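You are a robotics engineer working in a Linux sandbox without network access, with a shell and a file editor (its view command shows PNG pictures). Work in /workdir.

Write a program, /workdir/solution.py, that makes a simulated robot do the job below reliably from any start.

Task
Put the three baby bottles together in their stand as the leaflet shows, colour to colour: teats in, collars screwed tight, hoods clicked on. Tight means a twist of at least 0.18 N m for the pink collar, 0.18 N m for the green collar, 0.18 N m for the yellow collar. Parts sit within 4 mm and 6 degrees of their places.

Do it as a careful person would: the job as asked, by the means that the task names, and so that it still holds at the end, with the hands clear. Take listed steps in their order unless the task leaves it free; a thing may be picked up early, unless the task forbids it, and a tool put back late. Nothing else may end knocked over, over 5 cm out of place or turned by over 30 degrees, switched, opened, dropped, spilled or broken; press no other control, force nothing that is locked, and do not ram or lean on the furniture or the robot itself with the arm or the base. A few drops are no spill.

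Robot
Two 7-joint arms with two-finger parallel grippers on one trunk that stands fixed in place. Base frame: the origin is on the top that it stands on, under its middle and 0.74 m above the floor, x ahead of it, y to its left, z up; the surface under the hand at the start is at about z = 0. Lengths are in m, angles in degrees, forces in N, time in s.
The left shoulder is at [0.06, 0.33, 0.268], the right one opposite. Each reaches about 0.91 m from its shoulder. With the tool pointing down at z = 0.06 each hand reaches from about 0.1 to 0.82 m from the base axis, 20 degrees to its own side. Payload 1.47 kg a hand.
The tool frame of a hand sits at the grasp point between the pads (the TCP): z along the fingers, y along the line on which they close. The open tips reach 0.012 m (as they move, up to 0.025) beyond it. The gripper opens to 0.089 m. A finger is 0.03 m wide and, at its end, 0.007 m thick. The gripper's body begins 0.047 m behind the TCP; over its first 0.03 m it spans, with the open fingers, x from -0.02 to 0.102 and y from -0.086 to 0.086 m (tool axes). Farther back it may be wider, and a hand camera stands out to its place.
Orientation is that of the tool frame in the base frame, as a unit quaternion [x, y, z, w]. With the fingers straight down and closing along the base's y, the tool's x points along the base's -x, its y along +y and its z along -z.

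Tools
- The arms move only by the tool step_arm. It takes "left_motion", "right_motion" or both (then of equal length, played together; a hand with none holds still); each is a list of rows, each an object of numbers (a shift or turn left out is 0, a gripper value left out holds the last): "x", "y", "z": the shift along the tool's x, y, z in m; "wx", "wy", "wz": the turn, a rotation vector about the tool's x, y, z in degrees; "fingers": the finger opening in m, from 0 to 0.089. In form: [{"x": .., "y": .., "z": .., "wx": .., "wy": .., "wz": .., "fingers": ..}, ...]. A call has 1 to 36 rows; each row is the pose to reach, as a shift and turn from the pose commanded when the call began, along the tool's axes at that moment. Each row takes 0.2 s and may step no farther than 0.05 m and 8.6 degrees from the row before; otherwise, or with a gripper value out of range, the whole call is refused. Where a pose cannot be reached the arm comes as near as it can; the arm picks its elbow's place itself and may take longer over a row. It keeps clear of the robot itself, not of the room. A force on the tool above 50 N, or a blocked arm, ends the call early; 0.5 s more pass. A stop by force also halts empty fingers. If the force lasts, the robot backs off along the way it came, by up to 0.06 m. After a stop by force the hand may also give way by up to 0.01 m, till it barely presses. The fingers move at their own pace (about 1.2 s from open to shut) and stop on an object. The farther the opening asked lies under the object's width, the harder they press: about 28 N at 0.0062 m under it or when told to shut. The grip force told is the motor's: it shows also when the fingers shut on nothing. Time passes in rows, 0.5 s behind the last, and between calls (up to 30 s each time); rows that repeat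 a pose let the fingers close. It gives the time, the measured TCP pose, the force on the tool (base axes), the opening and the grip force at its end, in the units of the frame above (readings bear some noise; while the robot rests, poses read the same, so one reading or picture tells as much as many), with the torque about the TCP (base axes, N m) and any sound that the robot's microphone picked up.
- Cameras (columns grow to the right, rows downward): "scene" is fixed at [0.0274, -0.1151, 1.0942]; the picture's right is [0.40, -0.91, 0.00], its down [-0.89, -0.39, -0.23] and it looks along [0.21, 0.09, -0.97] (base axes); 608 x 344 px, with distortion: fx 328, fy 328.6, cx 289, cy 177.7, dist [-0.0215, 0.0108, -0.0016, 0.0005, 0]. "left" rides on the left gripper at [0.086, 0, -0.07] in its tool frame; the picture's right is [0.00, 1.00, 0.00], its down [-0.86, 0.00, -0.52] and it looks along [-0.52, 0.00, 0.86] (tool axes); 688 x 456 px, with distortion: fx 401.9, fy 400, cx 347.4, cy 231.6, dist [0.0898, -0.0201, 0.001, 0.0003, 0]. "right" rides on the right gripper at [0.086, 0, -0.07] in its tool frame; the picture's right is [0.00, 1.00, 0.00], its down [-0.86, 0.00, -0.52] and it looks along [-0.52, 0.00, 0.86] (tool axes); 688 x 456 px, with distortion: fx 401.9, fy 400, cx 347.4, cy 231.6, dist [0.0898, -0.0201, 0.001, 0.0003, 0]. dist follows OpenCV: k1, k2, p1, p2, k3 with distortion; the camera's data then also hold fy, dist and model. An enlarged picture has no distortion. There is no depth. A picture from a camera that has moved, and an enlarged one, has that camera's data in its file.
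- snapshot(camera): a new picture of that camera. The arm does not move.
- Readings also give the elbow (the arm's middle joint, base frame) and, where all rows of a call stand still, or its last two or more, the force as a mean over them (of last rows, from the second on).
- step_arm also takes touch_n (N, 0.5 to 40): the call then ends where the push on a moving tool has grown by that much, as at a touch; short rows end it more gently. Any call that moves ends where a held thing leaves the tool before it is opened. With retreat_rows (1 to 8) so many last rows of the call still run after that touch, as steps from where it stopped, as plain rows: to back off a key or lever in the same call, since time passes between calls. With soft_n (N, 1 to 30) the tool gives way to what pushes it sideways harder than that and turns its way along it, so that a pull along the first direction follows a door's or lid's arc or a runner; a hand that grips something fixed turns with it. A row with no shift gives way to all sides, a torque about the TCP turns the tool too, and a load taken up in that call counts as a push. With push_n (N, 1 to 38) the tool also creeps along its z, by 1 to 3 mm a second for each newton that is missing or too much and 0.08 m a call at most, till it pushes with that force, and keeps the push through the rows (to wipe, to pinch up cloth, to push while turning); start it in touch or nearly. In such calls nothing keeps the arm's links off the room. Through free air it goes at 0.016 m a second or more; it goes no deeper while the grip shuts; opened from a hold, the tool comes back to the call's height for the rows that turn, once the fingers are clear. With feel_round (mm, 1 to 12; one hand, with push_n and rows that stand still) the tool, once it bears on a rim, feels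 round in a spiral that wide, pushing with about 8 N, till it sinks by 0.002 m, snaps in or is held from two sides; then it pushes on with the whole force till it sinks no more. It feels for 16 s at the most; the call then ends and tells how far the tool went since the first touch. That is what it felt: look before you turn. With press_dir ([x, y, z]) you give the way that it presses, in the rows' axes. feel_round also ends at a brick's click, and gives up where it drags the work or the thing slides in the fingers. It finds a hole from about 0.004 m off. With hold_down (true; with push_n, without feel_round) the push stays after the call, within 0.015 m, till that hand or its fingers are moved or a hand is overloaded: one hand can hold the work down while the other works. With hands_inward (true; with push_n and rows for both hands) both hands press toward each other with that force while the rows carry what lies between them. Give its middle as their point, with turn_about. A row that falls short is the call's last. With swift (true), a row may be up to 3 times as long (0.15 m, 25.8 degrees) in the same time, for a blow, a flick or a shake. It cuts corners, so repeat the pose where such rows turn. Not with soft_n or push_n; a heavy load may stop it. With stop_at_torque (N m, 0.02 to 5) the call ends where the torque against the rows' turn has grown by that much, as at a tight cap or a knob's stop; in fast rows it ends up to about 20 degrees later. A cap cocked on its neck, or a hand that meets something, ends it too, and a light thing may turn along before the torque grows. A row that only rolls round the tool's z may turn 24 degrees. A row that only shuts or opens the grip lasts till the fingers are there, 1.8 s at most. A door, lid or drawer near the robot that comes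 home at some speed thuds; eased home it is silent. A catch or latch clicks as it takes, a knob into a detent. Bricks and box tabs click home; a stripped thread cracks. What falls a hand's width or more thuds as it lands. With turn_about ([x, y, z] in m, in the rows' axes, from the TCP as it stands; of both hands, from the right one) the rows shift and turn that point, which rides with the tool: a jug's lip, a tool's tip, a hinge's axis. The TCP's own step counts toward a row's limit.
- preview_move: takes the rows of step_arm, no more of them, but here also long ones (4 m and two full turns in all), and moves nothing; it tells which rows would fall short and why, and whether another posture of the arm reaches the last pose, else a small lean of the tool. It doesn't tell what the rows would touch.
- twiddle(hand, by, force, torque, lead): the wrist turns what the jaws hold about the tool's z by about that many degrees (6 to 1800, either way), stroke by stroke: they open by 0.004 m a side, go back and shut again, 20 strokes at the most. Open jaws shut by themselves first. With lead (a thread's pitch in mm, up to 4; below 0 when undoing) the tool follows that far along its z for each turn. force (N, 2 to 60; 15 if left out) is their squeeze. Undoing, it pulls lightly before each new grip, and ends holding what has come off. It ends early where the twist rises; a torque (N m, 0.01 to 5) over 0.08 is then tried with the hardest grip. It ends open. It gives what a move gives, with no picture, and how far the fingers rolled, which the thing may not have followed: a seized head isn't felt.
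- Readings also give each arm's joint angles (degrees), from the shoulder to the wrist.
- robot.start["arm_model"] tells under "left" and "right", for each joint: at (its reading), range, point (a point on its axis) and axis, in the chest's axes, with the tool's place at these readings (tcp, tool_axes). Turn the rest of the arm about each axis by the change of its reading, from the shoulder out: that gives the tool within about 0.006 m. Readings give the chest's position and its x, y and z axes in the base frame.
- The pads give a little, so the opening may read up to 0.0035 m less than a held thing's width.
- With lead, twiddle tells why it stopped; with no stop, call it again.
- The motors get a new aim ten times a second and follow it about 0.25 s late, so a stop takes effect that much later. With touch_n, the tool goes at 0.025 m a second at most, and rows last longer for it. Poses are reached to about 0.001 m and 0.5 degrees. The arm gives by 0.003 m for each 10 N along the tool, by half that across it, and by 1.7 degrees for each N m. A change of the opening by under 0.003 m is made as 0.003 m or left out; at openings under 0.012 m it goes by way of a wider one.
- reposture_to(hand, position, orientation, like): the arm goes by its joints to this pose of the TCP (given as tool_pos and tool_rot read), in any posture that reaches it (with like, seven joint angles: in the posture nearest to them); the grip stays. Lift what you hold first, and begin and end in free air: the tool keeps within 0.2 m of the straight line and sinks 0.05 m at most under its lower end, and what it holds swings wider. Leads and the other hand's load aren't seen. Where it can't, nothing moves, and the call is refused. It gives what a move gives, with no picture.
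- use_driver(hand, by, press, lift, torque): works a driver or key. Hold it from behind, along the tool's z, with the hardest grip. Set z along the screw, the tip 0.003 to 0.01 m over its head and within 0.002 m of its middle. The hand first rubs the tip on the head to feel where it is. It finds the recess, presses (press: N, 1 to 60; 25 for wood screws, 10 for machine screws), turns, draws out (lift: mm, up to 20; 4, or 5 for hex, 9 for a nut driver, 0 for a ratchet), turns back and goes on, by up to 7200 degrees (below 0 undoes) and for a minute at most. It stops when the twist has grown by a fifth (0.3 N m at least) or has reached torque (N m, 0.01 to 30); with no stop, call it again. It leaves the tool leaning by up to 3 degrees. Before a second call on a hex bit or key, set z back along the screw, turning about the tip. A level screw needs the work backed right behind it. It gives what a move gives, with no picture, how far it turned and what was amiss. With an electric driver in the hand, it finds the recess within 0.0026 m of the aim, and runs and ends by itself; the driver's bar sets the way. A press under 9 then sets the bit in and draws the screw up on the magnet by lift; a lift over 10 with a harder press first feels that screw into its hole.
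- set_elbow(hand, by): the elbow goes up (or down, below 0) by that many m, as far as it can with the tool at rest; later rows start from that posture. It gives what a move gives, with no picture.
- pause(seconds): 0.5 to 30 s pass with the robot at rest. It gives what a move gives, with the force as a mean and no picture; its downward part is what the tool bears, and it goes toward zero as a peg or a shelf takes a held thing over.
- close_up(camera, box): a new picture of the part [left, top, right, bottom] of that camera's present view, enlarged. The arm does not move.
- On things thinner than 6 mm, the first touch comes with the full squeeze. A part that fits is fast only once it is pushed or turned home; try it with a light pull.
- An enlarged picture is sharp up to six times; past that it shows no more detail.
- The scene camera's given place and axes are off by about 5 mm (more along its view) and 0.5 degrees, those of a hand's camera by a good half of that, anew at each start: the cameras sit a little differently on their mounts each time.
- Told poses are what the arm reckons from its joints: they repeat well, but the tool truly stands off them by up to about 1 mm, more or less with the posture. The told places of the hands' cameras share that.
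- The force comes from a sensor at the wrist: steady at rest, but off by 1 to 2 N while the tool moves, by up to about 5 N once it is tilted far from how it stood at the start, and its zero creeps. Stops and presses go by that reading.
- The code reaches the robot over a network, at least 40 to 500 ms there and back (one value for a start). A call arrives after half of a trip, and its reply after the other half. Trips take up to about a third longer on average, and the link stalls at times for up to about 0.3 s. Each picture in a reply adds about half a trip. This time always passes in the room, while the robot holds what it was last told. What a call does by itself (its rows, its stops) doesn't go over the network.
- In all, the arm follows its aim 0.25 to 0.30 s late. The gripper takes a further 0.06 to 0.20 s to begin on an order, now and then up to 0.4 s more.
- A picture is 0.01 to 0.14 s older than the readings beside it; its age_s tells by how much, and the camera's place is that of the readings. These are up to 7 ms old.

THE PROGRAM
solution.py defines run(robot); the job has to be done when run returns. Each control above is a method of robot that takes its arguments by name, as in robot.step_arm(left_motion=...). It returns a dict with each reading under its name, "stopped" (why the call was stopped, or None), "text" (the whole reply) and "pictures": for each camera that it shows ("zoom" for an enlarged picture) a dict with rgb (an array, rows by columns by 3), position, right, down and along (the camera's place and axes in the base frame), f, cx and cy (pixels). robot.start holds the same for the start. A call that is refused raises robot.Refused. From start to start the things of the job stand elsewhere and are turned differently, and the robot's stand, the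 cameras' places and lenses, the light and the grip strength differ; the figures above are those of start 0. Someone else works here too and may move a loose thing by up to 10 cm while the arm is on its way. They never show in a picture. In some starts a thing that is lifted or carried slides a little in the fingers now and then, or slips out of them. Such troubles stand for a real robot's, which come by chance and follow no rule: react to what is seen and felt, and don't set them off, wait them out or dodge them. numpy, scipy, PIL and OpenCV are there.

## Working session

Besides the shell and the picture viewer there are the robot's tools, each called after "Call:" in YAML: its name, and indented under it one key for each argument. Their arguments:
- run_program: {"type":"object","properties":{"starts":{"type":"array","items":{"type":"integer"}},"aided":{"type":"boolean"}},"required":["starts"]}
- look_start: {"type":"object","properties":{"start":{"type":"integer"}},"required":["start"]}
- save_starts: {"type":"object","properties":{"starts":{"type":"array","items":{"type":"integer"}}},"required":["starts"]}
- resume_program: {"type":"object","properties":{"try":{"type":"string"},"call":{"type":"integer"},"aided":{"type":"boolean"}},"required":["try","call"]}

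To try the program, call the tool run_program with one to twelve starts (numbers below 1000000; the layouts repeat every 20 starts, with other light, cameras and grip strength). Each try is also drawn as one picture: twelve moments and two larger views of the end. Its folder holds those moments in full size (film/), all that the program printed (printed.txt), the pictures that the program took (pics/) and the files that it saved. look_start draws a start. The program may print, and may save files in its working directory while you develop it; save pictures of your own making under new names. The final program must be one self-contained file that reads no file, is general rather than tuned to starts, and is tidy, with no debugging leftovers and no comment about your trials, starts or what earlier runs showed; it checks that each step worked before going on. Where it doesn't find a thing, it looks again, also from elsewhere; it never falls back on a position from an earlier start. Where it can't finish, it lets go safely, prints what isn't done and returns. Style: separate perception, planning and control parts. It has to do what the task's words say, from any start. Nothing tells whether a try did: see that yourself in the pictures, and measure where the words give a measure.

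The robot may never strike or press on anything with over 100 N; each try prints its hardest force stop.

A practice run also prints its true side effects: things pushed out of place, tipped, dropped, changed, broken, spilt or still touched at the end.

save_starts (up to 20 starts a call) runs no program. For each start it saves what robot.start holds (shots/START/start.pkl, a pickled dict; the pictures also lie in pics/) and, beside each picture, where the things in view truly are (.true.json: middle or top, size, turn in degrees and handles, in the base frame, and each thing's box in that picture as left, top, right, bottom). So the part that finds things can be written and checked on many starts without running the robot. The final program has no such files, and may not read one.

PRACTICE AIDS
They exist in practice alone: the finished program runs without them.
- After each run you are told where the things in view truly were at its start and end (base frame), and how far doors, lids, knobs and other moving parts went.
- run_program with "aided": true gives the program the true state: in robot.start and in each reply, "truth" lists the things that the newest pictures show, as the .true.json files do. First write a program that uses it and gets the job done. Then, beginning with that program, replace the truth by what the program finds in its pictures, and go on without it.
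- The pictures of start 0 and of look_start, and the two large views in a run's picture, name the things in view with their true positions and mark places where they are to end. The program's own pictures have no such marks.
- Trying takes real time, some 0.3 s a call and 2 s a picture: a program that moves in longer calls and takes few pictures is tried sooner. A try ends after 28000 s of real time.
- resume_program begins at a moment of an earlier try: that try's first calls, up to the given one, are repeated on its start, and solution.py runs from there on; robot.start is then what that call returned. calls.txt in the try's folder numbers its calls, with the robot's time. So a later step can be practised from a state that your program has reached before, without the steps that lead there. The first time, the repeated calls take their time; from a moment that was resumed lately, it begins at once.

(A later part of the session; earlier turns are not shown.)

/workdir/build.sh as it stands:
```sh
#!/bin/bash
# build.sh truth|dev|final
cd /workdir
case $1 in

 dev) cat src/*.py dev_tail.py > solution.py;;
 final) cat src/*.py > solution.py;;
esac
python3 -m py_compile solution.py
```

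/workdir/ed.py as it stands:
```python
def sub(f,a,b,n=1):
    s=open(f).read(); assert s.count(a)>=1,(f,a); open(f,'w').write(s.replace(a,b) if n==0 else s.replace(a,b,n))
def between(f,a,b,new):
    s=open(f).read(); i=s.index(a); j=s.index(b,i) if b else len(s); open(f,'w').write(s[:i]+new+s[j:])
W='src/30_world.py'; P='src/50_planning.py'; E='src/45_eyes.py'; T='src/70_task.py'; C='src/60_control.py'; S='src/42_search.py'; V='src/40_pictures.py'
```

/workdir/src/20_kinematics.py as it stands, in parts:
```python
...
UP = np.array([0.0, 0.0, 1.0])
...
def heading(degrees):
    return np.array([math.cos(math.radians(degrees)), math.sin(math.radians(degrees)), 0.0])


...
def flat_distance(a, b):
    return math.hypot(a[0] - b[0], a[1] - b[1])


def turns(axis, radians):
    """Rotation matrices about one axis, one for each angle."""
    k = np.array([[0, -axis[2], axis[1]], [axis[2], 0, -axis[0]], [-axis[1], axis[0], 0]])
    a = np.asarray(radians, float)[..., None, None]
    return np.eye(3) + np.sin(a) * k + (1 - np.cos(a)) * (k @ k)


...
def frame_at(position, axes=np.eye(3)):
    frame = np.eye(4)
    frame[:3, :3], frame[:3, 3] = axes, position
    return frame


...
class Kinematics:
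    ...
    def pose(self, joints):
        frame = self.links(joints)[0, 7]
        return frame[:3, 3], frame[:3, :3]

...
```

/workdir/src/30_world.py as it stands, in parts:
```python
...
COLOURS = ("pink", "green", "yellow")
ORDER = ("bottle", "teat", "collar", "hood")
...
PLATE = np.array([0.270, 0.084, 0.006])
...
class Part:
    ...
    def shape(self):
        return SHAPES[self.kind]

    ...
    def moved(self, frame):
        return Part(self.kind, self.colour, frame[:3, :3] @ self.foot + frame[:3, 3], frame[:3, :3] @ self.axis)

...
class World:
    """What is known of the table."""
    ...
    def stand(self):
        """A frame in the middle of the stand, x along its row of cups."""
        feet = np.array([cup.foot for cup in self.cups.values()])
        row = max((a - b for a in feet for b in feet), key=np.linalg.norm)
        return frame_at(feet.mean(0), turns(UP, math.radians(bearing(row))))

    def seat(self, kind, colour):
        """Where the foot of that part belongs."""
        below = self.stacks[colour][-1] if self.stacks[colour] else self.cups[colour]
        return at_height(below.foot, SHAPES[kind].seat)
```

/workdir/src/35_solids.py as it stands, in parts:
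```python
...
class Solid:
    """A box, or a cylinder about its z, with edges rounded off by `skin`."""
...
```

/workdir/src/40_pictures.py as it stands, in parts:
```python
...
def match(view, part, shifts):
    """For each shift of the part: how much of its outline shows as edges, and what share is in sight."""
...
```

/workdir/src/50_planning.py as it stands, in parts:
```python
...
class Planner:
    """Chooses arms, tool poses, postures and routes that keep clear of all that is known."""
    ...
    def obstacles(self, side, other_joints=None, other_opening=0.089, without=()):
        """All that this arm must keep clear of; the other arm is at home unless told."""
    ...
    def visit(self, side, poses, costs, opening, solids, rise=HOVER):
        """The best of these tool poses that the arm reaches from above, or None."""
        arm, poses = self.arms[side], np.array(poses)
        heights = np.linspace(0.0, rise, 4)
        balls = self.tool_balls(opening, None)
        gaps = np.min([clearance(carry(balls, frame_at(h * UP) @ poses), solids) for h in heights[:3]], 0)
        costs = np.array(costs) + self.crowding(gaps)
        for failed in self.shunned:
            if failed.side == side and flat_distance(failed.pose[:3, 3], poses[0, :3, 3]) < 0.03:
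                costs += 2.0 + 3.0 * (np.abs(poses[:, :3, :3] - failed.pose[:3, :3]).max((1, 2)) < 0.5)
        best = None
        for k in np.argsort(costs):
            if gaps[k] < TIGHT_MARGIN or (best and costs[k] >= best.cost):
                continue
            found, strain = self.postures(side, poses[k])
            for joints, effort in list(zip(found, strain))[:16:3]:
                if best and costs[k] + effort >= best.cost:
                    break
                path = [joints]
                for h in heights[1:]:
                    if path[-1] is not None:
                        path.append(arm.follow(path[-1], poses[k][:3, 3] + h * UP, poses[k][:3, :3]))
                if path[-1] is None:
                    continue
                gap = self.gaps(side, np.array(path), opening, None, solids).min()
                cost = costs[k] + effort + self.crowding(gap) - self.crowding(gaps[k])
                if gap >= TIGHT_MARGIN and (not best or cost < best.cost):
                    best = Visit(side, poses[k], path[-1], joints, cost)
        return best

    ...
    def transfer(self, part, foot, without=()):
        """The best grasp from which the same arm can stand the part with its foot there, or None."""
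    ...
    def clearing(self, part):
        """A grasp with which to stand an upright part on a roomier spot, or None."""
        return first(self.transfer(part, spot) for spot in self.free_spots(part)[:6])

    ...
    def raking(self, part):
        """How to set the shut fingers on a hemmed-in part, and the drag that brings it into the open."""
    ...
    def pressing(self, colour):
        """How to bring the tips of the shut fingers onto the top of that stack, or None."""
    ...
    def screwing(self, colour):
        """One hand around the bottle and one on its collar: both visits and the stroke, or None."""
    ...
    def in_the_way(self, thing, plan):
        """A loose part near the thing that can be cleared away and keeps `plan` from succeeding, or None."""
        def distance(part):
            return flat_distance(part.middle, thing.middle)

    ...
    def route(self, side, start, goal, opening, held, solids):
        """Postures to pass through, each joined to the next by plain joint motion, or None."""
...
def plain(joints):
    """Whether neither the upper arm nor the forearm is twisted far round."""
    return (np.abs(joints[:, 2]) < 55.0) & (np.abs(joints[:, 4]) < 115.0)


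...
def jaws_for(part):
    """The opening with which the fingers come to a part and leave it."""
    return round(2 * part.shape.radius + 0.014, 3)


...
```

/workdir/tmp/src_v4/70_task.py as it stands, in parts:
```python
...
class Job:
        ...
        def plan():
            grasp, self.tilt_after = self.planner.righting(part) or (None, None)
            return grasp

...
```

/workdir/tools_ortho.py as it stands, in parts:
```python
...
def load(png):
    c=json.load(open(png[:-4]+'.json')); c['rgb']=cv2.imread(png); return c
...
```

Call:
run_program:
  starts: [1010,1000,216]
  aided: true

```text
start 1010: the program ran to its end; ended at 987 s after 565 calls; force stops 0; side effects: none; picture: runs/044_start1010/film.png
truly, at the start (base frame, m): bottle stand middle [0.459, 0.079, 0.02], turned -174.0 degrees; pink baby bottle middle [0.297, 0.193, 0.056], turned -97.0 degrees; teat middle [0.321, 0.387, 0.019], turned -64.0 degrees; green baby bottle middle [0.177, 0.259, 0.056], turned -37.0 degrees; teat middle [0.515, 0.444, 0.019], turned -162.0 degrees; yellow baby bottle middle [0.249, 0.114, 0.056], turned -162.0 degrees; teat middle [0.353, 0.293, 0.019], turned -85.0 degrees; pink collar middle [0.278, -0.143, 0.009], turned -72.0 degrees; pink hood middle [0.182, -0.009, 0.023], turned -174.0 degrees; green collar middle [0.555, -0.064, 0.009], turned 108.0 degrees; green hood middle [0.408, -0.085, 0.023], turned 142.0 degrees; yellow collar middle [0.447, -0.23, 0.009], turned 22.0 degrees; yellow hood middle [0.324, -0.229, 0.023], turned -44.0 degrees; leaflet middle [0.753, 0.154, 0.133], turned -90.0 degrees
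truly, at the end (base frame, m): bottle stand middle [0.459, 0.079, 0.02], turned -174.0 degrees; pink baby bottle middle [0.549, 0.088, 0.064], turned -128.0 degrees; teat middle [0.458, 0.079, 0.135], turned -105.0 degrees; green baby bottle middle [0.459, 0.079, 0.064], turned -137.0 degrees; teat middle [0.37, 0.069, 0.135], turned 147.0 degrees; yellow baby bottle middle [0.37, 0.069, 0.064], turned -144.0 degrees; teat middle [0.549, 0.087, 0.135], turned -97.0 degrees; pink collar middle [0.549, 0.088, 0.117], turned 70.0 degrees; pink hood middle [0.549, 0.088, 0.141], turned -134.0 degrees; green collar middle [0.459, 0.079, 0.117], turned -93.0 degrees; green hood middle [0.459, 0.079, 0.141], turned 152.0 degrees; yellow collar middle [0.37, 0.069, 0.117], turned -150.0 degrees; yellow hood middle [0.37, 0.069, 0.141], turned -14.0 degrees; leaflet middle [0.753, 0.154, 0.133], turned -90.0 degrees
The pink collar is tight: 0.36 N m after 579 degrees.
The green collar is tight: 0.35 N m after 572 degrees.
Trouble: the left wrist has come out flipped over.
Trouble: the right wrist has come out flipped over.
The yellow collar is tight: 0.42 N m after 572 degrees.
All three bottles are put together.

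start 1000: the program ran to its end; ended at 1182 s after 629 calls; force stops 0; side effects: none; picture: runs/044_start1000/film.png
truly, at the start (base frame, m): bottle stand middle [0.382, -0.042, 0.02], turned -91.0 degrees; pink baby bottle middle [0.235, 0.206, 0.056], turned -88.0 degrees; teat middle [0.531, 0.361, 0.019], turned 77.0 degrees; green baby bottle middle [0.379, 0.311, 0.056], turned -175.0 degrees; teat middle [0.442, 0.194, 0.019], turned -152.0 degrees; yellow baby bottle middle [0.556, 0.029, 0.056], turned 120.0 degrees; teat middle [0.332, 0.149, 0.019], turned 33.0 degrees; pink collar middle [0.285, -0.427, 0.009], turned -132.0 degrees; pink hood middle [0.53, -0.126, 0.023], turned 146.0 degrees; green collar middle [0.201, -0.281, 0.009], turned -172.0 degrees; green hood middle [0.216, -0.186, 0.023], turned -163.0 degrees; yellow collar middle [0.248, 0.047, 0.009], turned 124.0 degrees; yellow hood middle [0.318, -0.275, 0.023], turned 10.0 degrees; leaflet middle [0.711, -0.004, 0.133], turned -89.0 degrees
truly, at the end (base frame, m): bottle stand middle [0.383, -0.042, 0.02], turned -91.0 degrees; pink baby bottle middle [0.384, 0.049, 0.064], turned -139.0 degrees; teat middle [0.382, -0.131, 0.135], turned 18.0 degrees; green baby bottle middle [0.383, -0.042, 0.064], turned 136.0 degrees; teat middle [0.383, -0.042, 0.135], turned -179.0 degrees; yellow baby bottle middle [0.382, -0.131, 0.064], turned 129.0 degrees; teat middle [0.383, 0.049, 0.135], turned 14.0 degrees; pink collar middle [0.384, 0.049, 0.117], turned 79.0 degrees; pink hood middle [0.384, 0.049, 0.141], turned 176.0 degrees; green collar middle [0.383, -0.042, 0.117], turned -48.0 degrees; green hood middle [0.383, -0.042, 0.141], turned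 -143.0 degrees; yellow collar middle [0.382, -0.131, 0.117], turned -120.0 degrees; yellow hood middle [0.382, -0.131, 0.141], turned 20.0 degrees; leaflet middle [0.711, -0.004, 0.133], turned -89.0 degrees
Trouble: the left wrist has come out flipped over.
The pink collar is tight: 0.34 N m after 590 degrees.
The green collar is tight: 0.42 N m after 599 degrees.
The yellow collar is tight: 0.44 N m after 584 degrees.
All three bottles are put together.

start 216: the program ran to its end; ended at 1250 s after 738 calls; force stops 0; side effects: none; picture: runs/044_start216/film.png
truly, at the start (base frame, m): bottle stand middle [0.368, -0.018, 0.02], turned 83.0 degrees; pink baby bottle middle [0.141, -0.017, 0.056], turned -104.0 degrees; green baby bottle middle [0.275, 0.185, 0.056], turned -89.0 degrees; teat middle [0.211, 0.39, 0.019], turned -73.0 degrees; yellow baby bottle middle [0.372, 0.183, 0.056], turned 21.0 degrees; teat middle [0.342, 0.324, 0.019], turned -72.0 degrees; pink collar middle [0.238, -0.025, 0.009], turned -27.0 degrees; green collar middle [0.246, -0.368, 0.009], turned -85.0 degrees; green hood middle [0.276, -0.271, 0.023], turned 82.0 degrees; yellow collar middle [0.212, -0.198, 0.009], turned -9.0 degrees; yellow hood middle [0.248, -0.107, 0.023], turned -89.0 degrees; leaflet middle [0.588, -0.003, 0.133], turned -85.0 degrees
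truly, at the end (base frame, m): bottle stand middle [0.369, -0.018, 0.02], turned 83.0 degrees; pink baby bottle middle [0.358, -0.108, 0.064], turned -104.0 degrees; teat middle [0.358, -0.108, 0.135], turned 127.0 degrees; green baby bottle middle [0.369, -0.018, 0.064], turned -97.0 degrees; teat middle [0.38, 0.071, 0.135], turned -134.0 degrees; yellow baby bottle middle [0.38, 0.071, 0.064], turned -9.0 degrees; teat middle [0.368, -0.018, 0.135], turned -124.0 degrees; pink collar middle [0.358, -0.108, 0.117], turned 95.0 degrees; pink hood middle [0.358, -0.108, 0.141], turned 12.0 degrees; green collar middle [0.369, -0.018, 0.117], turned 116.0 degrees; green hood middle [0.369, -0.018, 0.141], turned 104.0 degrees; yellow collar middle [0.38, 0.071, 0.117], turned 168.0 degrees; yellow hood middle [0.38, 0.071, 0.141], turned 41.0 degrees; leaflet middle [0.588, -0.003, 0.133], turned -85.0 degrees
The pink collar is tight: 0.42 N m after 578 degrees.
The green collar is tight: 0.38 N m after 570 degrees.
Trouble: the left wrist has come out flipped over.
The yellow collar is tight: 0.38 N m after 581 degrees.
Trouble: the yellow hood slipped out of the fingers.
All three bottles are put together.
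```

```bash
cd /workdir; ./build.sh final; cmp solution.py tmp/solution_042.py && echo same; for s in 1010 1000 216; do echo == $s; grep -n -B9 -A7 "flipped" runs/044_start$s/trace.txt | cut -c1-200; done; python3 - <<'EOF'
import pickle
s=pickle.load(open('shots/0/start.pkl','rb')); print(s['arm_model']['left']['range'])
EOF
```

```text
same
== 1010
474-373 fit/let_go/fingers r [0.3707, 0.0697, 0.1365] y-130 F [0.03, 0.59, 0.77] T 0.01 o 0.0648 0.1    
475-374 fit/let_go/shift/move r [0.3704, 0.0695, 0.2264] y-130 F [0.3, -0.1, -0.1] T 0.02 o 0.0648 0.1    
476-375 fit/view/picture snapshot
477-   EYE locate_top yellow collar 0.00031606073596464383  score 0.81  err [1.3 0. ] z 0.1130/0.113 tilt 0
478-376 park/_tr/travel/sweep r [0.3207, -0.4801, 0.3803] y150 F [0.5, 0.5, -0.3] T 0.01 o 0.0648 0.1    
479-   TRAVEL [ 45.   7.   7. 109.  -1.  64.   3.] goal [-30. -33.  -0. 122.  -0.  91.   0.] got [  5. -37. -23. 121. -13.  93.  16.] elbow off 0.098
480-377 fasten/screw/fingers l [0.3207, 0.4804, 0.3794] y-150 F [0.53, 0.8, 0.73] T 0.01 o 0.0676 0.0    
481-378 go_above/_tr/travel/sweep l [0.3645, 0.0789, 0.1892] y120 F [1.5, -0.9, 2.4] T -0.08 o 0.0676 0.0    
482-   TRAVEL [-21. -34.  -6. 122.  -3.  91.   4.] goal [-59.  53.  62. 175. -39. -56. -50.] got [  -7.  -26.   31.  173.  136.   66. -150.] elbow off 0.363
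483:   MISHAP ('the left wrist has come out flipped over',)
484-379 clear_hands/shift/move r [0.3222, -0.48, 0.3805] y150 F [0.12, 0.55, 0.17] T 0.01 o 0.0648 0.0    
485-380 clear_hands/fingers r [0.3222, -0.48, 0.3805] y150 F [0.15, 0.56, 0.19] T 0.01 o 0.0888 0.0    
486-381 clear_hands/shift/move l [0.3644, 0.0791, 0.26] y120 F [1.5, -0.8, 2.3] T -0.1 o 0.0676 0.0    
487-382 clear_hands/fingers l [0.3645, 0.079, 0.2604] y120 F [1.54, -0.94, 2.39] T -0.14 o 0.0884 0.1    
488-383 park/_tr/travel/sweep l [0.3198, 0.4809, 0.3784] y-150 F [0.5, 0.9, 1.0] T 0.01 o 0.0888 0.1    
489-   TRAVEL [  -0.  -45.   27.  173.  128.   58. -130.] goal [-30. -33.   0. 122.   0.  91.   0.] got [-48. -34.  12. 122.   7.  92.  -8.] elbow off 0.048
490-384 fasten/screw/fingers r [0.3223, -0.48, 0.3805] y150 F [0.1, 0.54, 0.18] T 0.01 o 0.068 0.0    
491-385 go_above/_tr/travel/sweep r [0.3651, 0.0592, 0.1879] y-120 F [0.9, 0.6, -0.3] T 0.08 o 0.068 0.0    
492-   TRAVEL [  5. -37. -22. 121. -13.  93.  16.] goal [-23.  70.  74. 158.  -5. -71. -67.] got [  16.   -5.   32.  155.  164.   52. -169.] elbow off 0.353
493:   MISHAP ('the right wrist has come out flipped over',)
494-386 clear_hands/shift/move l [0.3202, 0.4802, 0.3778] y-150 F [0.65, 0.58, 0.92] T 0.02 o 0.0884 0.0    
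495-387 clear_hands/fingers l [0.3202, 0.4802, 0.3778] y-150 F [0.68, 0.59, 0.86] T 0.01 o 0.0884 0.1    
496-388 clear_hands/shift/move r [0.3656, 0.0594, 0.2604] y-120 F [1.1, 0.9, -0.3] T 0.09 o 0.068 0.1    
497-389 clear_hands/fingers r [0.3657, 0.0595, 0.2603] y-120 F [1.03, 0.83, -0.53] T 0.08 o 0.0888 0.1    
498-390 park/_tr/travel/sweep r [0.3182, -0.4801, 0.3803] y150 F [0.4, 0.6, 0.1] T 0.02 o 0.0888 0.1    
499-   TRAVEL [  20.  -19.   29.  152.  159.   39. -156.] goal [-30. -33.  -0. 122.  -0.  91.   0.] got [-30. -34.  -0. 122.   0.  91.   0.] elbow off 0.002
500-391 fasten/screw/fingers l [0.3203, 0.4801, 0.3778] y-150 F [0.9, 0.67, 0.81] T 0.01 o 0.0676 0.0    
== 1000
292-213 fit/let_go/fingers r [0.3841, 0.0487, 0.1363] y-130 F [-0.3, 0.05, 0.6] T -0.02 o 0.0643 0.0    
293-214 fit/let_go/shift/move r [0.384, 0.0486, 0.227] y-130 F [-0.3, 0.3, -0.1] T -0.02 o 0.0643 0.0    
294-215 fit/view/picture snapshot
295-   EYE locate_top pink collar 0.0003899611119478414  score 0.83  err [0.4 0.3] z 0.1130/0.113 tilt 0
296-216 park/_tr/travel/sweep r [0.3197, -0.4804, 0.3789] y150 F [-0.3, 0.2, -0.3] T -0.02 o 0.0643 0.1    
297-   TRAVEL [ 43.   5.   6. 111.  -1.  64.   0.] goal [-30. -33.  -0. 122.  -0.  91.   0.] got [  4. -37. -22. 122. -13.  93.  15.] elbow off 0.095
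298-217 fasten/screw/fingers l [0.3217, 0.4794, 0.3817] y-150 F [-0.15, 0.4, -0.06] T 0.0 o 0.0675 0.1    
299-218 go_above/_tr/travel/sweep l [0.3777, 0.058, 0.1891] y130 F [0.3, 0.0, 0.2] T -0.05 o 0.0675 0.0    
300-   TRAVEL [  2. -36. -20. 121. -12.  93.  14.] goal [-45.  72.  73. 173.  -9. -75. -72.] got [   9.  -22.   28.  170.  160.   55. -160.] elbow off 0.414
301:   MISHAP ('the left wrist has come out flipped over',)
302-219 clear_hands/shift/move r [0.3202, -0.4805, 0.3791] y150 F [-0.12, 0.09, -0.25] T -0.02 o 0.0643 0.1    
303-220 clear_hands/fingers r [0.3202, -0.4805, 0.3791] y150 F [-0.12, 0.06, -0.23] T -0.02 o 0.0883 0.1    
304-221 clear_hands/shift/move l [0.378, 0.0578, 0.2605] y130 F [0.4, -0.2, 0.0] T -0.04 o 0.0675 0.0    
305-222 clear_hands/fingers l [0.3782, 0.0577, 0.2606] y130 F [0.34, -0.06, -0.01] T -0.05 o 0.0883 0.1    
306-223 park/_tr/travel/sweep l [0.3185, 0.48, 0.3809] y-150 F [0.0, 0.3, 0.0] T 0.01 o 0.0883 0.1    
307-   TRAVEL [  14.  -38.   25.  167.  152.   40. -144.] goal [-30. -33.  -0. 122.  -0.  91.   0.] got [-29. -34.  -1. 122.  -0.  91.   0.] elbow off 0.003
308-224 fasten/screw/fingers l [0.3188, 0.4792, 0.3807] y-150 F [0.04, 0.19, -0.08] T 0.01 o 0.0675 0.0    
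== 216
511-407 fit/let_go/shift/move l [0.3793, 0.0692, 0.2276] y130 F [0.2, -0.1, 0.2] T 0.01 o 0.0648 0.0    
512-408 fit/view/picture snapshot
513-   EYE locate_top yellow collar 0.00035293748741075656  score 0.83  err [ 1.1 -0.6] z 0.1130/0.113 tilt 0
514-409 fasten/screw/fingers l [0.3793, 0.0693, 0.2273] y130 F [0.17, -0.17, 0.21] T 0.01 o 0.068 0.1    
515-410 go_above/_tr/travel/sweep l [0.378, 0.0804, 0.2033] y120 F [0.0, 0.7, 0.7] T -0.09 o 0.068 0.0    
516-411 go_above/_tr/travel/sweep l [0.3739, 0.0797, 0.1886] y120 F [-0.2, 0.7, 1.0] T -0.06 o 0.068 0.1    
517-412 go_above/_tr/travel/swivel/reposture l [0.3738, 0.0798, 0.1885] y120 F [0.1, 0.4, 0.8] T -0.08 o 0.068 0.1  dq 0   
518-413 go_above/_tr/travel/swivel/reposture l [0.3738, 0.0798, 0.1886] y120 F [0.1, 0.5, 0.8] T -0.09 o 0.068 0.1  dq 1   
519-   TRAVEL [ 53. -11. -13. 129.  -3.  62.  -8.] goal [-64.  58.  65. 174. -37. -51. -54.] got [  20.  -20.    1.  170.  133.   58. -158.] elbow off 0.326
520:   MISHAP ('the left wrist has come out flipped over',)
521-414 clear_hands/shift/move r [0.3206, -0.4773, 0.3813] y150 F [-0.12, -0.5, -0.02] T 0.0 o 0.0676 0.0    
522-415 clear_hands/fingers r [0.3206, -0.4774, 0.3813] y150 F [-0.14, -0.53, -0.04] T 0.0 o 0.0883 0.0    
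523-416 clear_hands/shift/move l [0.3739, 0.0803, 0.26] y120 F [0.0, 0.7, 1.0] T -0.09 o 0.068 0.2    
524-417 clear_hands/fingers l [0.3739, 0.0802, 0.2599] y120 F [0.06, 0.8, 0.81] T -0.11 o 0.0888 0.1    
525-418 park/_tr/travel/sweep l [0.3198, 0.4801, 0.3806] y-150 F [0.3, 0.2, 0.2] T 0.01 o 0.0888 0.0    
526-   TRAVEL [  22.  -37.    3.  169.  126.   46. -141.] goal [-30. -33.   0. 122.   0.  91.   0.] got [-27. -33.  -2. 122.  -1.  91.   1.] elbow off 0.008
527-419 fasten/screw/fingers l [0.32, 0.4798, 0.3805] y-150 F [0.34, -0.08, 0.24] T 0.01 o 0.068 0.1    
[[-175.0, 175.0], [-116.0, 118.0], [-175.0, 175.0], [-3.0, 181.0], [-175.0, 175.0], [-95.0, 178.0], [-175.0, 175.0]]
```

```bash
cd /workdir; python3 - <<'EOF'
import glob,re,numpy as np
rows=[]
for f in sorted(glob.glob('runs/0[34]*/trace.txt')):
    for l in open(f):
        m=re.match(r'\s+TRAVEL \[(.*?)\] goal \[(.*?)\] got \[(.*?)\] elbow off ([\d.]+)',l)
        if m:
            a,g,h=(np.array(x.split(),float) for x in m.groups()[:3])
            if g[5]<0: rows.append((tuple(g),tuple(h),float(m[4]),f.split('/')[1]))
print(len(rows))
seen=set()
for g,h,e,f in sorted(rows,key=lambda r:-abs(r[0][2])):
    k=tuple(np.round(np.array(g)/6))
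    flip=np.abs(np.array(g)-h)[3:].max()>90
    if (k,flip) in seen: continue
    seen.add((k,flip))
    print('FLIP' if flip else '    ',[int(x) for x in g],[int(x) for x in h],e,f)
EOF
cat t_plan2.py
```

```text
55
FLIP [-53, 83, 84, 147, 5, -4, -96] [18, 9, 8, 140, 108, 67, -150] 0.368 038_start7
     [-25, 86, 79, 160, 1, -84, -83] [-24, 80, 77, 160, 0, -84, -77] 0.028 038_start18
FLIP [-18, 69, 76, 149, 0, -8, -86] [38, 13, 23, 140, 103, 50, -151] 0.299 037_start3
FLIP [-19, 76, 76, 152, 2, -79, -72] [-38, -39, 92, 151, 175, 52, -138] 0.479 040_start41
FLIP [-23, 70, 74, 158, -5, -71, -67] [16, -5, 32, 155, 164, 52, -169] 0.353 044_start1010
FLIP [-45, 72, 73, 173, -9, -75, -72] [9, -22, 28, 170, 160, 55, -160] 0.414 044_start1000
FLIP [-43, 67, 71, 173, -11, -76, -67] [14, -21, 22, 170, 160, 54, -163] 0.39 040_start40
FLIP [-63, 59, 66, 176, -34, -53, -57] [10, -22, 13, 172, 135, 61, -156] 0.35 040_start50
FLIP [-63, 58, 65, 174, -37, -52, -54] [28, -20, -8, 170, 132, 56, -160] 0.313 034_start16
FLIP [-64, 58, 65, 174, -37, -51, -54] [20, -20, 1, 170, 133, 58, -158] 0.326 044_start216
FLIP [-60, 53, 62, 175, -40, -56, -50] [1, -24, 22, 173, 135, 64, -152] 0.346 034_start30
FLIP [-59, 53, 62, 175, -39, -56, -50] [-7, -26, 31, 173, 136, 66, -150] 0.363 044_start1010
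FLIP [42, 17, -26, 139, -4, -14, -166] [17, 17, -9, 122, -111, -3, -68] 0.043 038_start18
     [-43, 36, 23, 137, -108, -70, 13] [-14, 34, -6, 138, -99, -85, 8] 0.08 040_start52
     [-7, 24, 21, 152, -100, -67, 7] [18, 22, -2, 152, -96, -76, 5] 0.048 034_start19
     [-19, 19, -16, 164, -93, -79, -2] [3, 22, -36, 164, -90, -87, -2] 0.043 037_start3
     [-24, 40, 13, 123, -99, -74, 19] [-53, 53, 46, 121, -119, -53, 30] 0.113 039_start11
     [-23, 19, -12, 163, -93, -78, -2] [11, 25, -42, 164, -89, -91, -2] 0.072 040_start43
     [75, 17, -11, 168, 63, -73, 6] [50, 18, 13, 167, 62, -79, 2] 0.038 040_start41
     [38, 46, 10, 109, -53, -58, 16] [41, 46, 6, 108, -52, -60, 18] 0.01 034_start17
     [39, 44, 9, 113, -28, -57, 5] [37, 44, 11, 113, -28, -56, 3] 0.005 034_start17
     [75, 17, -9, 167, 65, -73, 5] [49, 18, 15, 166, 64, -80, 1] 0.039 038_start7
     [-20, 39, 8, 123, -98, -76, 19] [-51, 51, 43, 121, -116, -55, 28] 0.114 040_start51
     [55, 34, 5, 137, 31, -73, -7] [40, 36, 22, 136, 30, -78, -16] 0.044 034_start29
     [65, 33, 4, 138, 30, -74, -6] [84, 34, -17, 140, 29, -69, 4] 0.049 040_start51
     [2, 36, -4, 130, -84, -81, 14] [-20, 38, 18, 131, -90, -68, 13] 0.064 044_start1010
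     [12, 19, 3, 162, -105, -73, -1] [43, 21, -26, 162, -101, -83, -3] 0.055 034_start19
     [71, 36, -3, 131, 82, -76, -13] [89, 38, -22, 131, 87, -66, -12] 0.054 034_start28
     [0, 36, -3, 130, -84, -80, 14] [-31, 41, 30, 130, -94, -61, 13] 0.096 034_start30
     [-37, 19, 3, 162, -85, -73, -1] [-5, 21, -28, 161, -82, -83, 2] 0.056 040_start41
     [-44, -7, -3, 167, -64, -38, 24] [-28, -7, -18, 167, -62, -37, 22] 0.01 040_start43
     [64, 44, -3, 114, 25, -59, -8] [78, 45, -21, 116, 24, -55, 5] 0.043 040_start53
     [51, 30, 2, 137, 59, -54, -13] [74, 32, -23, 140, 57, -44, -2] 0.059 039_start11
     [-25, 18, 2, 164, -82, -74, -2] [-17, 18, -5, 164, -81, -76, -2] 0.013 040_start44
     [-34, 28, 2, 140, 70, -56, -14] [-16, 29, -17, 140, 72, -48, -10] 0.044 040_start50
     [61, 39, 1, 115, 28, -51, -13] [78, 41, -21, 117, 23, -47, 3] 0.049 032_start13
     [74, 34, -1, 136, 65, -75, -9] [109, 41, -37, 138, 71, -56, 1] 0.109 034_start14
     [67, 36, -1, 130, 99, -82, -14] [73, 36, -6, 130, 101, -78, -14] 0.016 034_start28
     [63, 21, -1, 141, 34, -65, -10] [74, 22, -14, 142, 33, -63, -5] 0.02 035_start29
     [64, 36, -1, 125, 4, -41, -1] [84, 39, -26, 125, -8, -42, 21] 0.053 038_start18
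     [-49, 22, 1, 161, -57, -71, -2] [-26, 24, -21, 160, -56, -78, 3] 0.046 038_start7
     [62, 30, -1, 136, 12, -46, -3] [70, 31, -10, 136, 9, -46, 3] 0.019 038_start7
     [75, 35, 1, 134, 57, -74, -10] [87, 35, -12, 136, 59, -69, -5] 0.034 040_start44
     [74, 35, 1, 133, 77, -77, -12] [81, 35, -6, 134, 79, -74, -10] 0.019 040_start44
     [0, 40, 0, 115, -108, -76, 26] [-17, 42, 19, 114, -117, -67, 31] 0.05 038_start11
     [20, 2, 0, 176, 0, -48, 0] [11, 1, 9, 176, 0, -47, 0] 0.002 038_start18
     [65, 8, 0, 163, -7, -40, 2] [43, 8, 22, 163, -4, -40, -3] 0.014 038_start5
     [-11, 23, 0, 158, -120, -60, -1] [0, 23, -10, 159, -118, -63, -4] 0.02 038_start5
     [75, 35, 0, 132, 48, -72, -9] [75, 36, 1, 132, 48, -72, -10] 0.001 039_start11
     [72, 36, 0, 125, 3, -41, -1] [79, 36, -8, 125, -1, -41, 6] 0.018 044_start216
from t_plan import *
seed=int(sys.argv[1]); rng=np.random.default_rng(seed)
for s in map(int,sys.argv[2:]):
    w=world_of(L[s]); P=Planner(st,w); out=[]; t0=time.time(); sc=[]
    def room(thing,plan):
        for _ in range(5):
            r=plan()
            if r: return r
            p=P.in_the_way(thing,plan)
            if p is None: out.append(f'NONE {thing} {thing.foot[:2]}'+(' rake' if thing in w.loose and P.raking(thing)[0] else '')); return
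            g=P.clearing(p); out.append(f'aside {p} for {thing}'); p.foot=p.moved(g.then.pose@np.linalg.inv(g.pose)).foot
    for kind in ORDER:
        for col in COLOURS:
            c=[p for p in w.loose if p.kind==kind and (kind=='teat' or p.colour==col)]
            foot=w.seat(kind,col)
            if c:
                p=c[0]
                for _ in range(50 if seed else 0):
                    q=p.moved(frame_at(rng.uniform(.04,.1)*heading(rng.uniform(0,360))))
                    if min(x.distance(points_on(q)).min() for x in P.obstacles('left',without=[p])[19:])>.012: p.foot=q.foot; break
                g=room(p,lambda:P.transfer(p,foot,w.stacks[col]))
                if g:
                    if not P.route(g.side,P.homes[g.side],g.above,jaws_for(p),None,P.obstacles(g.side)): out.append(f'noroute to {p}')
                w.loose.remove(p)
                if g:
                    held=p.moved(np.linalg.inv(g.pose))
                    if not P.route(g.side,g.above,g.then.above,p.shape.width,held,P.obstacles(g.side)): out.append(f'noroute with {p}')
            w.stacks[col].append(Part(kind,col,foot))
            if kind=='collar':
                r=room(w.stacks[col][-1],lambda:P.screwing(col))
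                if r: sc.append('%.1f/%d'%(r[0].cost+r[1].cost,r[2]))
            if kind=='hood' and not P.pressing(col): out.append('nopress')
    print(s,'%.0fs'%(time.time()-t0),*sc,'|','; '.join(out),flush=True)
```

```bash
cd /workdir; python3 - <<'EOF'
from ed import *
sub(P,"""                if path[-1] is None:
                    continue
""","""                if path[-1] is None or not plain(np.array(path)).all():
                    continue
""")
EOF
cat t_plan.py | head -60; nproc; cat mk.sh; cat devlib.py | head -20
```

```text
import pickle,time,sys
for f in('00_head','20_kinematics','30_world','35_solids','50_planning'): exec(open(f'src/{f}.py').read())
np.set_printoptions(precision=3,suppress=True,linewidth=200)
L=pickle.load(open('tmp/layouts.pkl','rb'))
st=pickle.load(open('shots/0/start.pkl','rb'))
def world_of(T):
    w=World()
    for t in T:
        n=t['name']; c=np.array([*t['centre'][:2],0.])
        if n=='bottle stand':
            for k,col in enumerate(COLOURS): w.cups[col]=Part('cup',col,c+(k-1)*.09*heading(t['yaw']))
        elif n=='leaflet':
            a=t['yaw']+90; w.leaflet=frame_at(c-.0965*heading(a),turns(UP,math.radians(a)))
        elif n=='teat': w.loose.append(Part('teat','beige',c))
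        elif n!='bud vase': w.loose.append(Part(n.split()[-1],n.split()[0],c))
    if w.leaflet is None: w.leaflet=frame_at([.64,0,0])
    return w
if __name__=='__main__':
  for s in map(int,sys.argv[1:]):
    w=world_of(L[s]); P=Planner(st,w); out=[]; t0=time.time()
    for kind in ORDER:
        for col in COLOURS:
            c=[p for p in w.loose if p.kind==kind and (kind=='teat' or p.colour==col)]
            foot=w.seat(kind,col)
            if c:
                p=c[0]; g=P.transfer(p,foot,w.stacks[col])
                if g is None: out.append(f'NONE {p} {p.foot[:2]}')
                else:
                    tilt=math.degrees(math.acos(min(1,-g.pose[2,2])))
                    if tilt>1 or g.cost>2: out.append(f'{p} {p.foot[:2]} {g.side[0]} tilt {tilt:.0f} cost {g.cost:.1f}')
                w.loose.remove(p)
            w.stacks[col].append(Part(kind,col,foot))
            if kind=='collar':
                r=P.screwing(col)
                if r is None: out.append(f'NOSCREW {col}')
                else:
                    h,t,k=r; out.append(f'{col[0]}:{h.side[0]} yaw {yaw_of(h.pose[:3,:3]):.0f} slope {math.degrees(math.asin(-h.pose[2,2])):.0f} c {h.cost:.1f}+{t.cost:.1f} st {k}')
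    print(s,'%.0fs'%(time.time()-t0),'; '.join(out),flush=True)
2
#!/bin/bash
cat /workdir/src/00_head.py /workdir/src/20_kinematics.py /workdir/devlib.py - > /workdir/solution.py
import numpy as np, os, sys, pickle, json
from scipy.spatial.transform import Rotation as Rot
np.set_printoptions(precision=4,suppress=True,linewidth=200)
def pose(r,h): return np.array(r[h+'_tool_pos']), Rot.from_quat(r[h+'_tool_rot'])
def down(yaw, tilt=0): return Rot.from_euler('z',yaw,degrees=True)*Rot.from_euler('y',-tilt,degrees=True)*Rot.from_quat([0,1,0,0])
S={}
def brief(r,h,tag=''):
    extra={k:v for k,v in r.items() if not (k.startswith('left_') or k.startswith('right_') or k.startswith('chest') or k.startswith('stopped') or k in('text','truth','pictures','time') or 'joints allow' in k)}
    R=Rot.from_quat(r[h+'_tool_rot']).as_matrix()
    print(tag,'t',r.get('time'),h[0],r[h+'_tool_pos'],'yaw %.1f'%np.degrees(np.arctan2(-R[1,0],-R[0,0])),'F',r[h+'_contact_force'],'T',r[h+'_ft_torque'],'o',r[h+'_opening'],r[h+'_finger_force'],('STOP '+r['stopped'][:150]) if r['stopped'] else '',extra or '')
def move(robot,h,p,R,f=None,step=.04,hold=0,tag='',**kw):
    p0,R0=pose(S['r'],h)
    d=R0.inv().apply(np.array(p)-p0); w=(R0.inv()*R).as_rotvec(degrees=True)
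    n=int(max(1,np.ceil(np.linalg.norm(d)/step),np.ceil(np.linalg.norm(w)/8)))
    rows=[dict(zip(['x','y','z','wx','wy','wz'],map(float,np.r_[d,w]*k/n))) for k in range(1,n+1)]
    rows+=[dict(rows[-1]) for _ in range(hold)]
    if f is not None:
        for r in rows: r['fingers']=f
    S['r']=robot.step_arm(**{h+'_motion':rows},**kw)
    brief(S['r'],h,'MOVE %s %s'%(tag,np.round(p,4)))
```

```bash
cd /workdir; cat > t_plan3.py <<'EOF'
from t_plan import *
# random layouts in the range of the known ones
seed=int(sys.argv[1]); rng=np.random.default_rng(seed)
def rand_world():
    while True:
        w=World(); c=np.array([rng.uniform(.21,.49),rng.uniform(-.32,.22),0]); yaw=rng.uniform(0,360)
        for k,col in enumerate(COLOURS): w.cups[col]=Part('cup',col,c+(k-1)*.09*heading(yaw))
        a=rng.uniform(-8,8); w.leaflet=frame_at(np.array([rng.uniform(.59,.75),rng.uniform(-.2,.16),0])-.0965*heading(a),turns(UP,math.radians(a)))
        ends=np.array([c+k*.135*heading(yaw)+j*.042*heading(yaw+90) for k in(-1,0,1) for j in(-1,1)])
        if ends[:,0].max()>w.leaflet[0,3]-.035 or ends[:,0].min()<.08: continue
        if min(flat_distance(e,(.06,s*.33)) for e in ends for s in(-1,1))<.17: continue
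        st_=Solid(w.stand(),PLATE*(.5,.5,1))
        for kind,col in [(k,c_) for k in ORDER for c_ in COLOURS]:
            for _ in range(500):
                p=np.array([rng.uniform(.08,.6),rng.uniform(-.2,.55)*(1 if kind in('bottle','teat') else -1),0])
                x,y,_=(np.linalg.inv(w.leaflet)@np.r_[p,1])[:3]
                if st_.distance(p)<.052 or (x>-.04 and abs(y)<.25) or min(flat_distance(p,(.06,s*.33)) for s in(-1,1))<.13 or np.hypot(*p[:2])<.13 or np.hypot(*p[:2])>.75: continue
                if all(flat_distance(p,q.foot)>.088 for q in w.loose): break
            w.loose.append(Part(kind,'beige' if kind=='teat' else col,p))
        return w,c,yaw
for s in range(int(sys.argv[2])):
    w,c0,yaw0=rand_world(); P=Planner(st,w); out=[]; t0=time.time(); sc=[]; lf=w.leaflet[:2,3]
    def room(thing,plan):
        for _ in range(5):
            r=plan()
            if r: return r
            p=P.in_the_way(thing,plan)
            if p is None: out.append(f'NONE {thing} {thing.foot[:2]}'+(' rake' if thing in w.loose and P.raking(thing)[0] else '')); return
            g=P.clearing(p); out.append(f'aside {p} for {thing}'); p.foot=p.moved(g.then.pose@np.linalg.inv(g.pose)).foot
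    for kind in ORDER:
        for col in COLOURS:
            p=[p for p in w.loose if p.kind==kind and (kind=='teat' or p.colour==col)][0]
            foot=w.seat(kind,col)
            g=room(p,lambda:P.transfer(p,foot,w.stacks[col]))
            if g and not P.route(g.side,P.homes[g.side],g.above,jaws_for(p),None,P.obstacles(g.side)): out.append(f'noroute to {p}')
            w.loose.remove(p)
            if g and not P.route(g.side,g.above,g.then.above,p.shape.width,p.moved(np.linalg.inv(g.pose)),P.obstacles(g.side)): out.append(f'noroute with {p}')
            w.stacks[col].append(Part(kind,col,foot))
            if kind=='collar':
                r=room(w.stacks[col][-1],lambda:P.screwing(col))
                if r: sc.append('%.1f/%d/q3 %.0f'%(r[0].cost+r[1].cost,r[2],r[0].above[2]))
            if kind=='hood' and not P.pressing(col): out.append('nopress')
    print(s,c0[:2],'%.0f'%yaw0,lf,'%.0fs'%(time.time()-t0),*sc,'|','; '.join(out),flush=True)
EOF
export OMP_NUM_THREADS=1 OPENBLAS_NUM_THREADS=1; (timeout 560 python3 t_plan2.py 0 $(seq 0 19) > tmp/p2.txt 2>&1 &) ; timeout 560 python3 t_plan3.py 1 40 > tmp/p3.txt 2>&1; cat tmp/p2.txt; cat tmp/p3.txt
```

```text
0 18s 2.5/60 3.8/80 2.9/60 | 
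1 17s 3.1/100 3.6/100 4.0/100 | aside pink hood for green collar
2 17s 3.3/60 3.7/80 3.4/60 | 
3 13s 3.8/100 3.9/100 4.1/60 | 
4 15s 3.5/100 3.3/100 3.1/80 | 
5 17s 3.7/100 3.3/100 2.8/80 | 
6 16s 2.7/70 4.9/100 3.0/60 | 
7 19s 3.2/70 3.2/80 2.9/70 | aside pink hood for green collar
8 17s 2.6/70 3.2/100 2.6/60 | 
9 16s 2.7/60 2.9/100 2.8/100 | 
10 15s 2.9/90 3.3/100 3.6/100 | 
11 16s 3.4/100 3.4/90 3.0/100 | 
12 15s 3.4/90 3.6/90 3.3/80 | 
13 16s 4.8/100 3.7/100 3.1/100 | 
14 19s 2.9/100 3.4/100 2.6/60 | 
15 17s 3.6/70 4.0/100 3.8/100 | 
16 15s 3.2/60 4.4/100 3.5/100 | 
17 16s 3.1/100 3.6/100 3.6/70 | 
18 16s 2.9/90 3.1/100 3.1/100 | 
19 15s 2.2/60 3.9/40 3.8/30 | 
0 [0.353 0.193] 52 [ 0.544 -0.06 ] 14s 3.0/90/q3 -4 3.5/70/q3 5 3.2/70/q3 6 | 
1 [0.401 0.105] 69 [ 0.524 -0.179] 15s 3.3/100/q3 11 4.2/100/q3 43 3.2/80/q3 4 | 
2 [ 0.289 -0.15 ] 113 [0.649 0.077] 13s 3.3/50/q3 1 2.6/60/q3 3 3.5/80/q3 7 | 
3 [0.321 0.188] 72 [ 0.616 -0.084] 14s 3.0/70/q3 -6 3.3/50/q3 9 3.2/60/q3 6 | 
4 [0.358 0.01 ] 12 [0.602 0.014] 14s 3.9/80/q3 23 3.3/60/q3 55 2.6/60/q3 9 | 
5 [ 0.299 -0.308] 297 [0.509 0.159] 17s 3.1/100/q3 -1 3.3/70/q3 0 | NONE yellow collar [ 0.34  -0.388]
6 [0.322 0.191] 234 [ 0.504 -0.184] 15s 3.3/70/q3 9 4.0/70/q3 22 3.2/80/q3 -1 | 
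7 [0.333 0.021] 137 [ 0.526 -0.078] 15s 2.6/60/q3 7 3.5/20/q3 -0 4.0/60/q3 32 | 
8 [0.327 0.062] 111 [ 0.535 -0.059] 13s 3.4/100/q3 -0 3.6/70/q3 0 2.8/70/q3 11 | 
9 [0.409 0.071] 290 [0.594 0.095] 18s 2.4/60/q3 3 3.5/100/q3 5 2.9/100/q3 -4 | 
10 [ 0.249 -0.091] 193 [ 0.589 -0.019] 13s 2.9/70/q3 0 5.4/90/q3 34 5.0/70/q3 45 | 
11 [ 0.357 -0.027] 179 [0.563 0.121] 14s 2.7/60/q3 1 3.4/70/q3 0 3.7/80/q3 28 | 
12 [ 0.237 -0.043] 285 [ 0.571 -0.107] 14s 3.8/90/q3 4 2.9/90/q3 1 2.5/90/q3 2 | 
13 [0.393 0.191] 290 [0.53  0.084] 18s 3.4/70/q3 19 3.9/100/q3 23 2.4/90/q3 -3 | 
14 [0.362 0.017] 209 [0.594 0.082] 15s 2.6/60/q3 10 3.3/60/q3 53 4.8/80/q3 9 | 
15 [0.24  0.077] 123 [0.516 0.103] 17s 3.1/50/q3 4 3.3/80/q3 9 3.4/60/q3 53 | 
16 [0.372 0.219] 108 [0.594 0.047] 17s 3.7/100/q3 4 4.5/100/q3 -7 | NONE yellow collar [0.345 0.305]
17 [ 0.345 -0.145] 283 [0.53  0.109] 18s 3.4/90/q3 2 3.8/80/q3 12 | NONE green collar [ 0.345 -0.145]
18 [ 0.242 -0.015] 337 [0.633 0.159] 12s 4.3/20/q3 7 4.0/50/q3 -4 3.0/90/q3 1 | 
19 [ 0.367 -0.148] 354 [0.635 0.039] 15s 3.3/100/q3 2 4.1/90/q3 46 2.5/60/q3 1 | 
20 [0.365 0.078] 247 [ 0.538 -0.126] 14s 3.5/100/q3 -4 4.0/100/q3 -1 3.1/50/q3 5 | 
21 [ 0.266 -0.178] 318 [ 0.519 -0.053] 14s 2.9/60/q3 -4 3.5/50/q3 -1 3.4/80/q3 5 | 
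22 [0.372 0.032] 148 [0.579 0.144] 16s 2.9/70/q3 18 3.5/50/q3 6 4.1/70/q3 29 | 
23 [0.389 0.127] 232 [ 0.63  -0.178] 18s 3.2/80/q3 14 3.4/40/q3 -0 3.0/60/q3 1 | 
24 [ 0.31  -0.053] 116 [0.573 0.047] 14s 3.0/60/q3 -2 3.1/70/q3 1 3.1/60/q3 6 | 
25 [ 0.233 -0.12 ] 145 [0.55  0.064] 16s 2.5/60/q3 0 4.2/60/q3 1 3.1/60/q3 2 | 
26 [ 0.282 -0.022] 284 [0.626 0.009] 14s 2.6/70/q3 1 3.5/90/q3 3 2.4/80/q3 5 | 
27 [ 0.213 -0.04 ] 45 [0.622 0.141] 19s 4.0/80/q3 39 3.6/60/q3 16 3.6/90/q3 1 | 
28 [ 0.357 -0.029] 52 [0.625 0.048] 16s 3.3/70/q3 1 3.3/100/q3 -1 3.1/100/q3 -1 | 
29 [0.379 0.068] 228 [ 0.619 -0.06 ] 18s 2.7/70/q3 4 3.4/40/q3 -1 3.4/50/q3 -3 | 
30 [ 0.376 -0.208] 289 [0.53 0.04] 18s 3.2/100/q3 -1 | NONE green collar [ 0.376 -0.208]; NONE yellow collar [ 0.405 -0.293]
31 [0.302 0.103] 64 [ 0.554 -0.1  ] 13s 3.3/70/q3 1 3.3/60/q3 2 3.7/80/q3 -2 | 
32 [0.432 0.055] 64 [ 0.583 -0.133] 18s 3.0/100/q3 -1 3.3/100/q3 2 2.8/70/q3 -1 | 
33 [ 0.403 -0.252] 184 [ 0.637 -0.089] 18s 3.1/90/q3 16 3.3/100/q3 14 2.8/100/q3 -1 | 
34 [ 0.371 -0.278] 32 [0.624 0.03 ] 28s 4.9/100/q3 25 3.3/100/q3 -0 2.8/100/q3 0 | aside pink hood for pink collar
```

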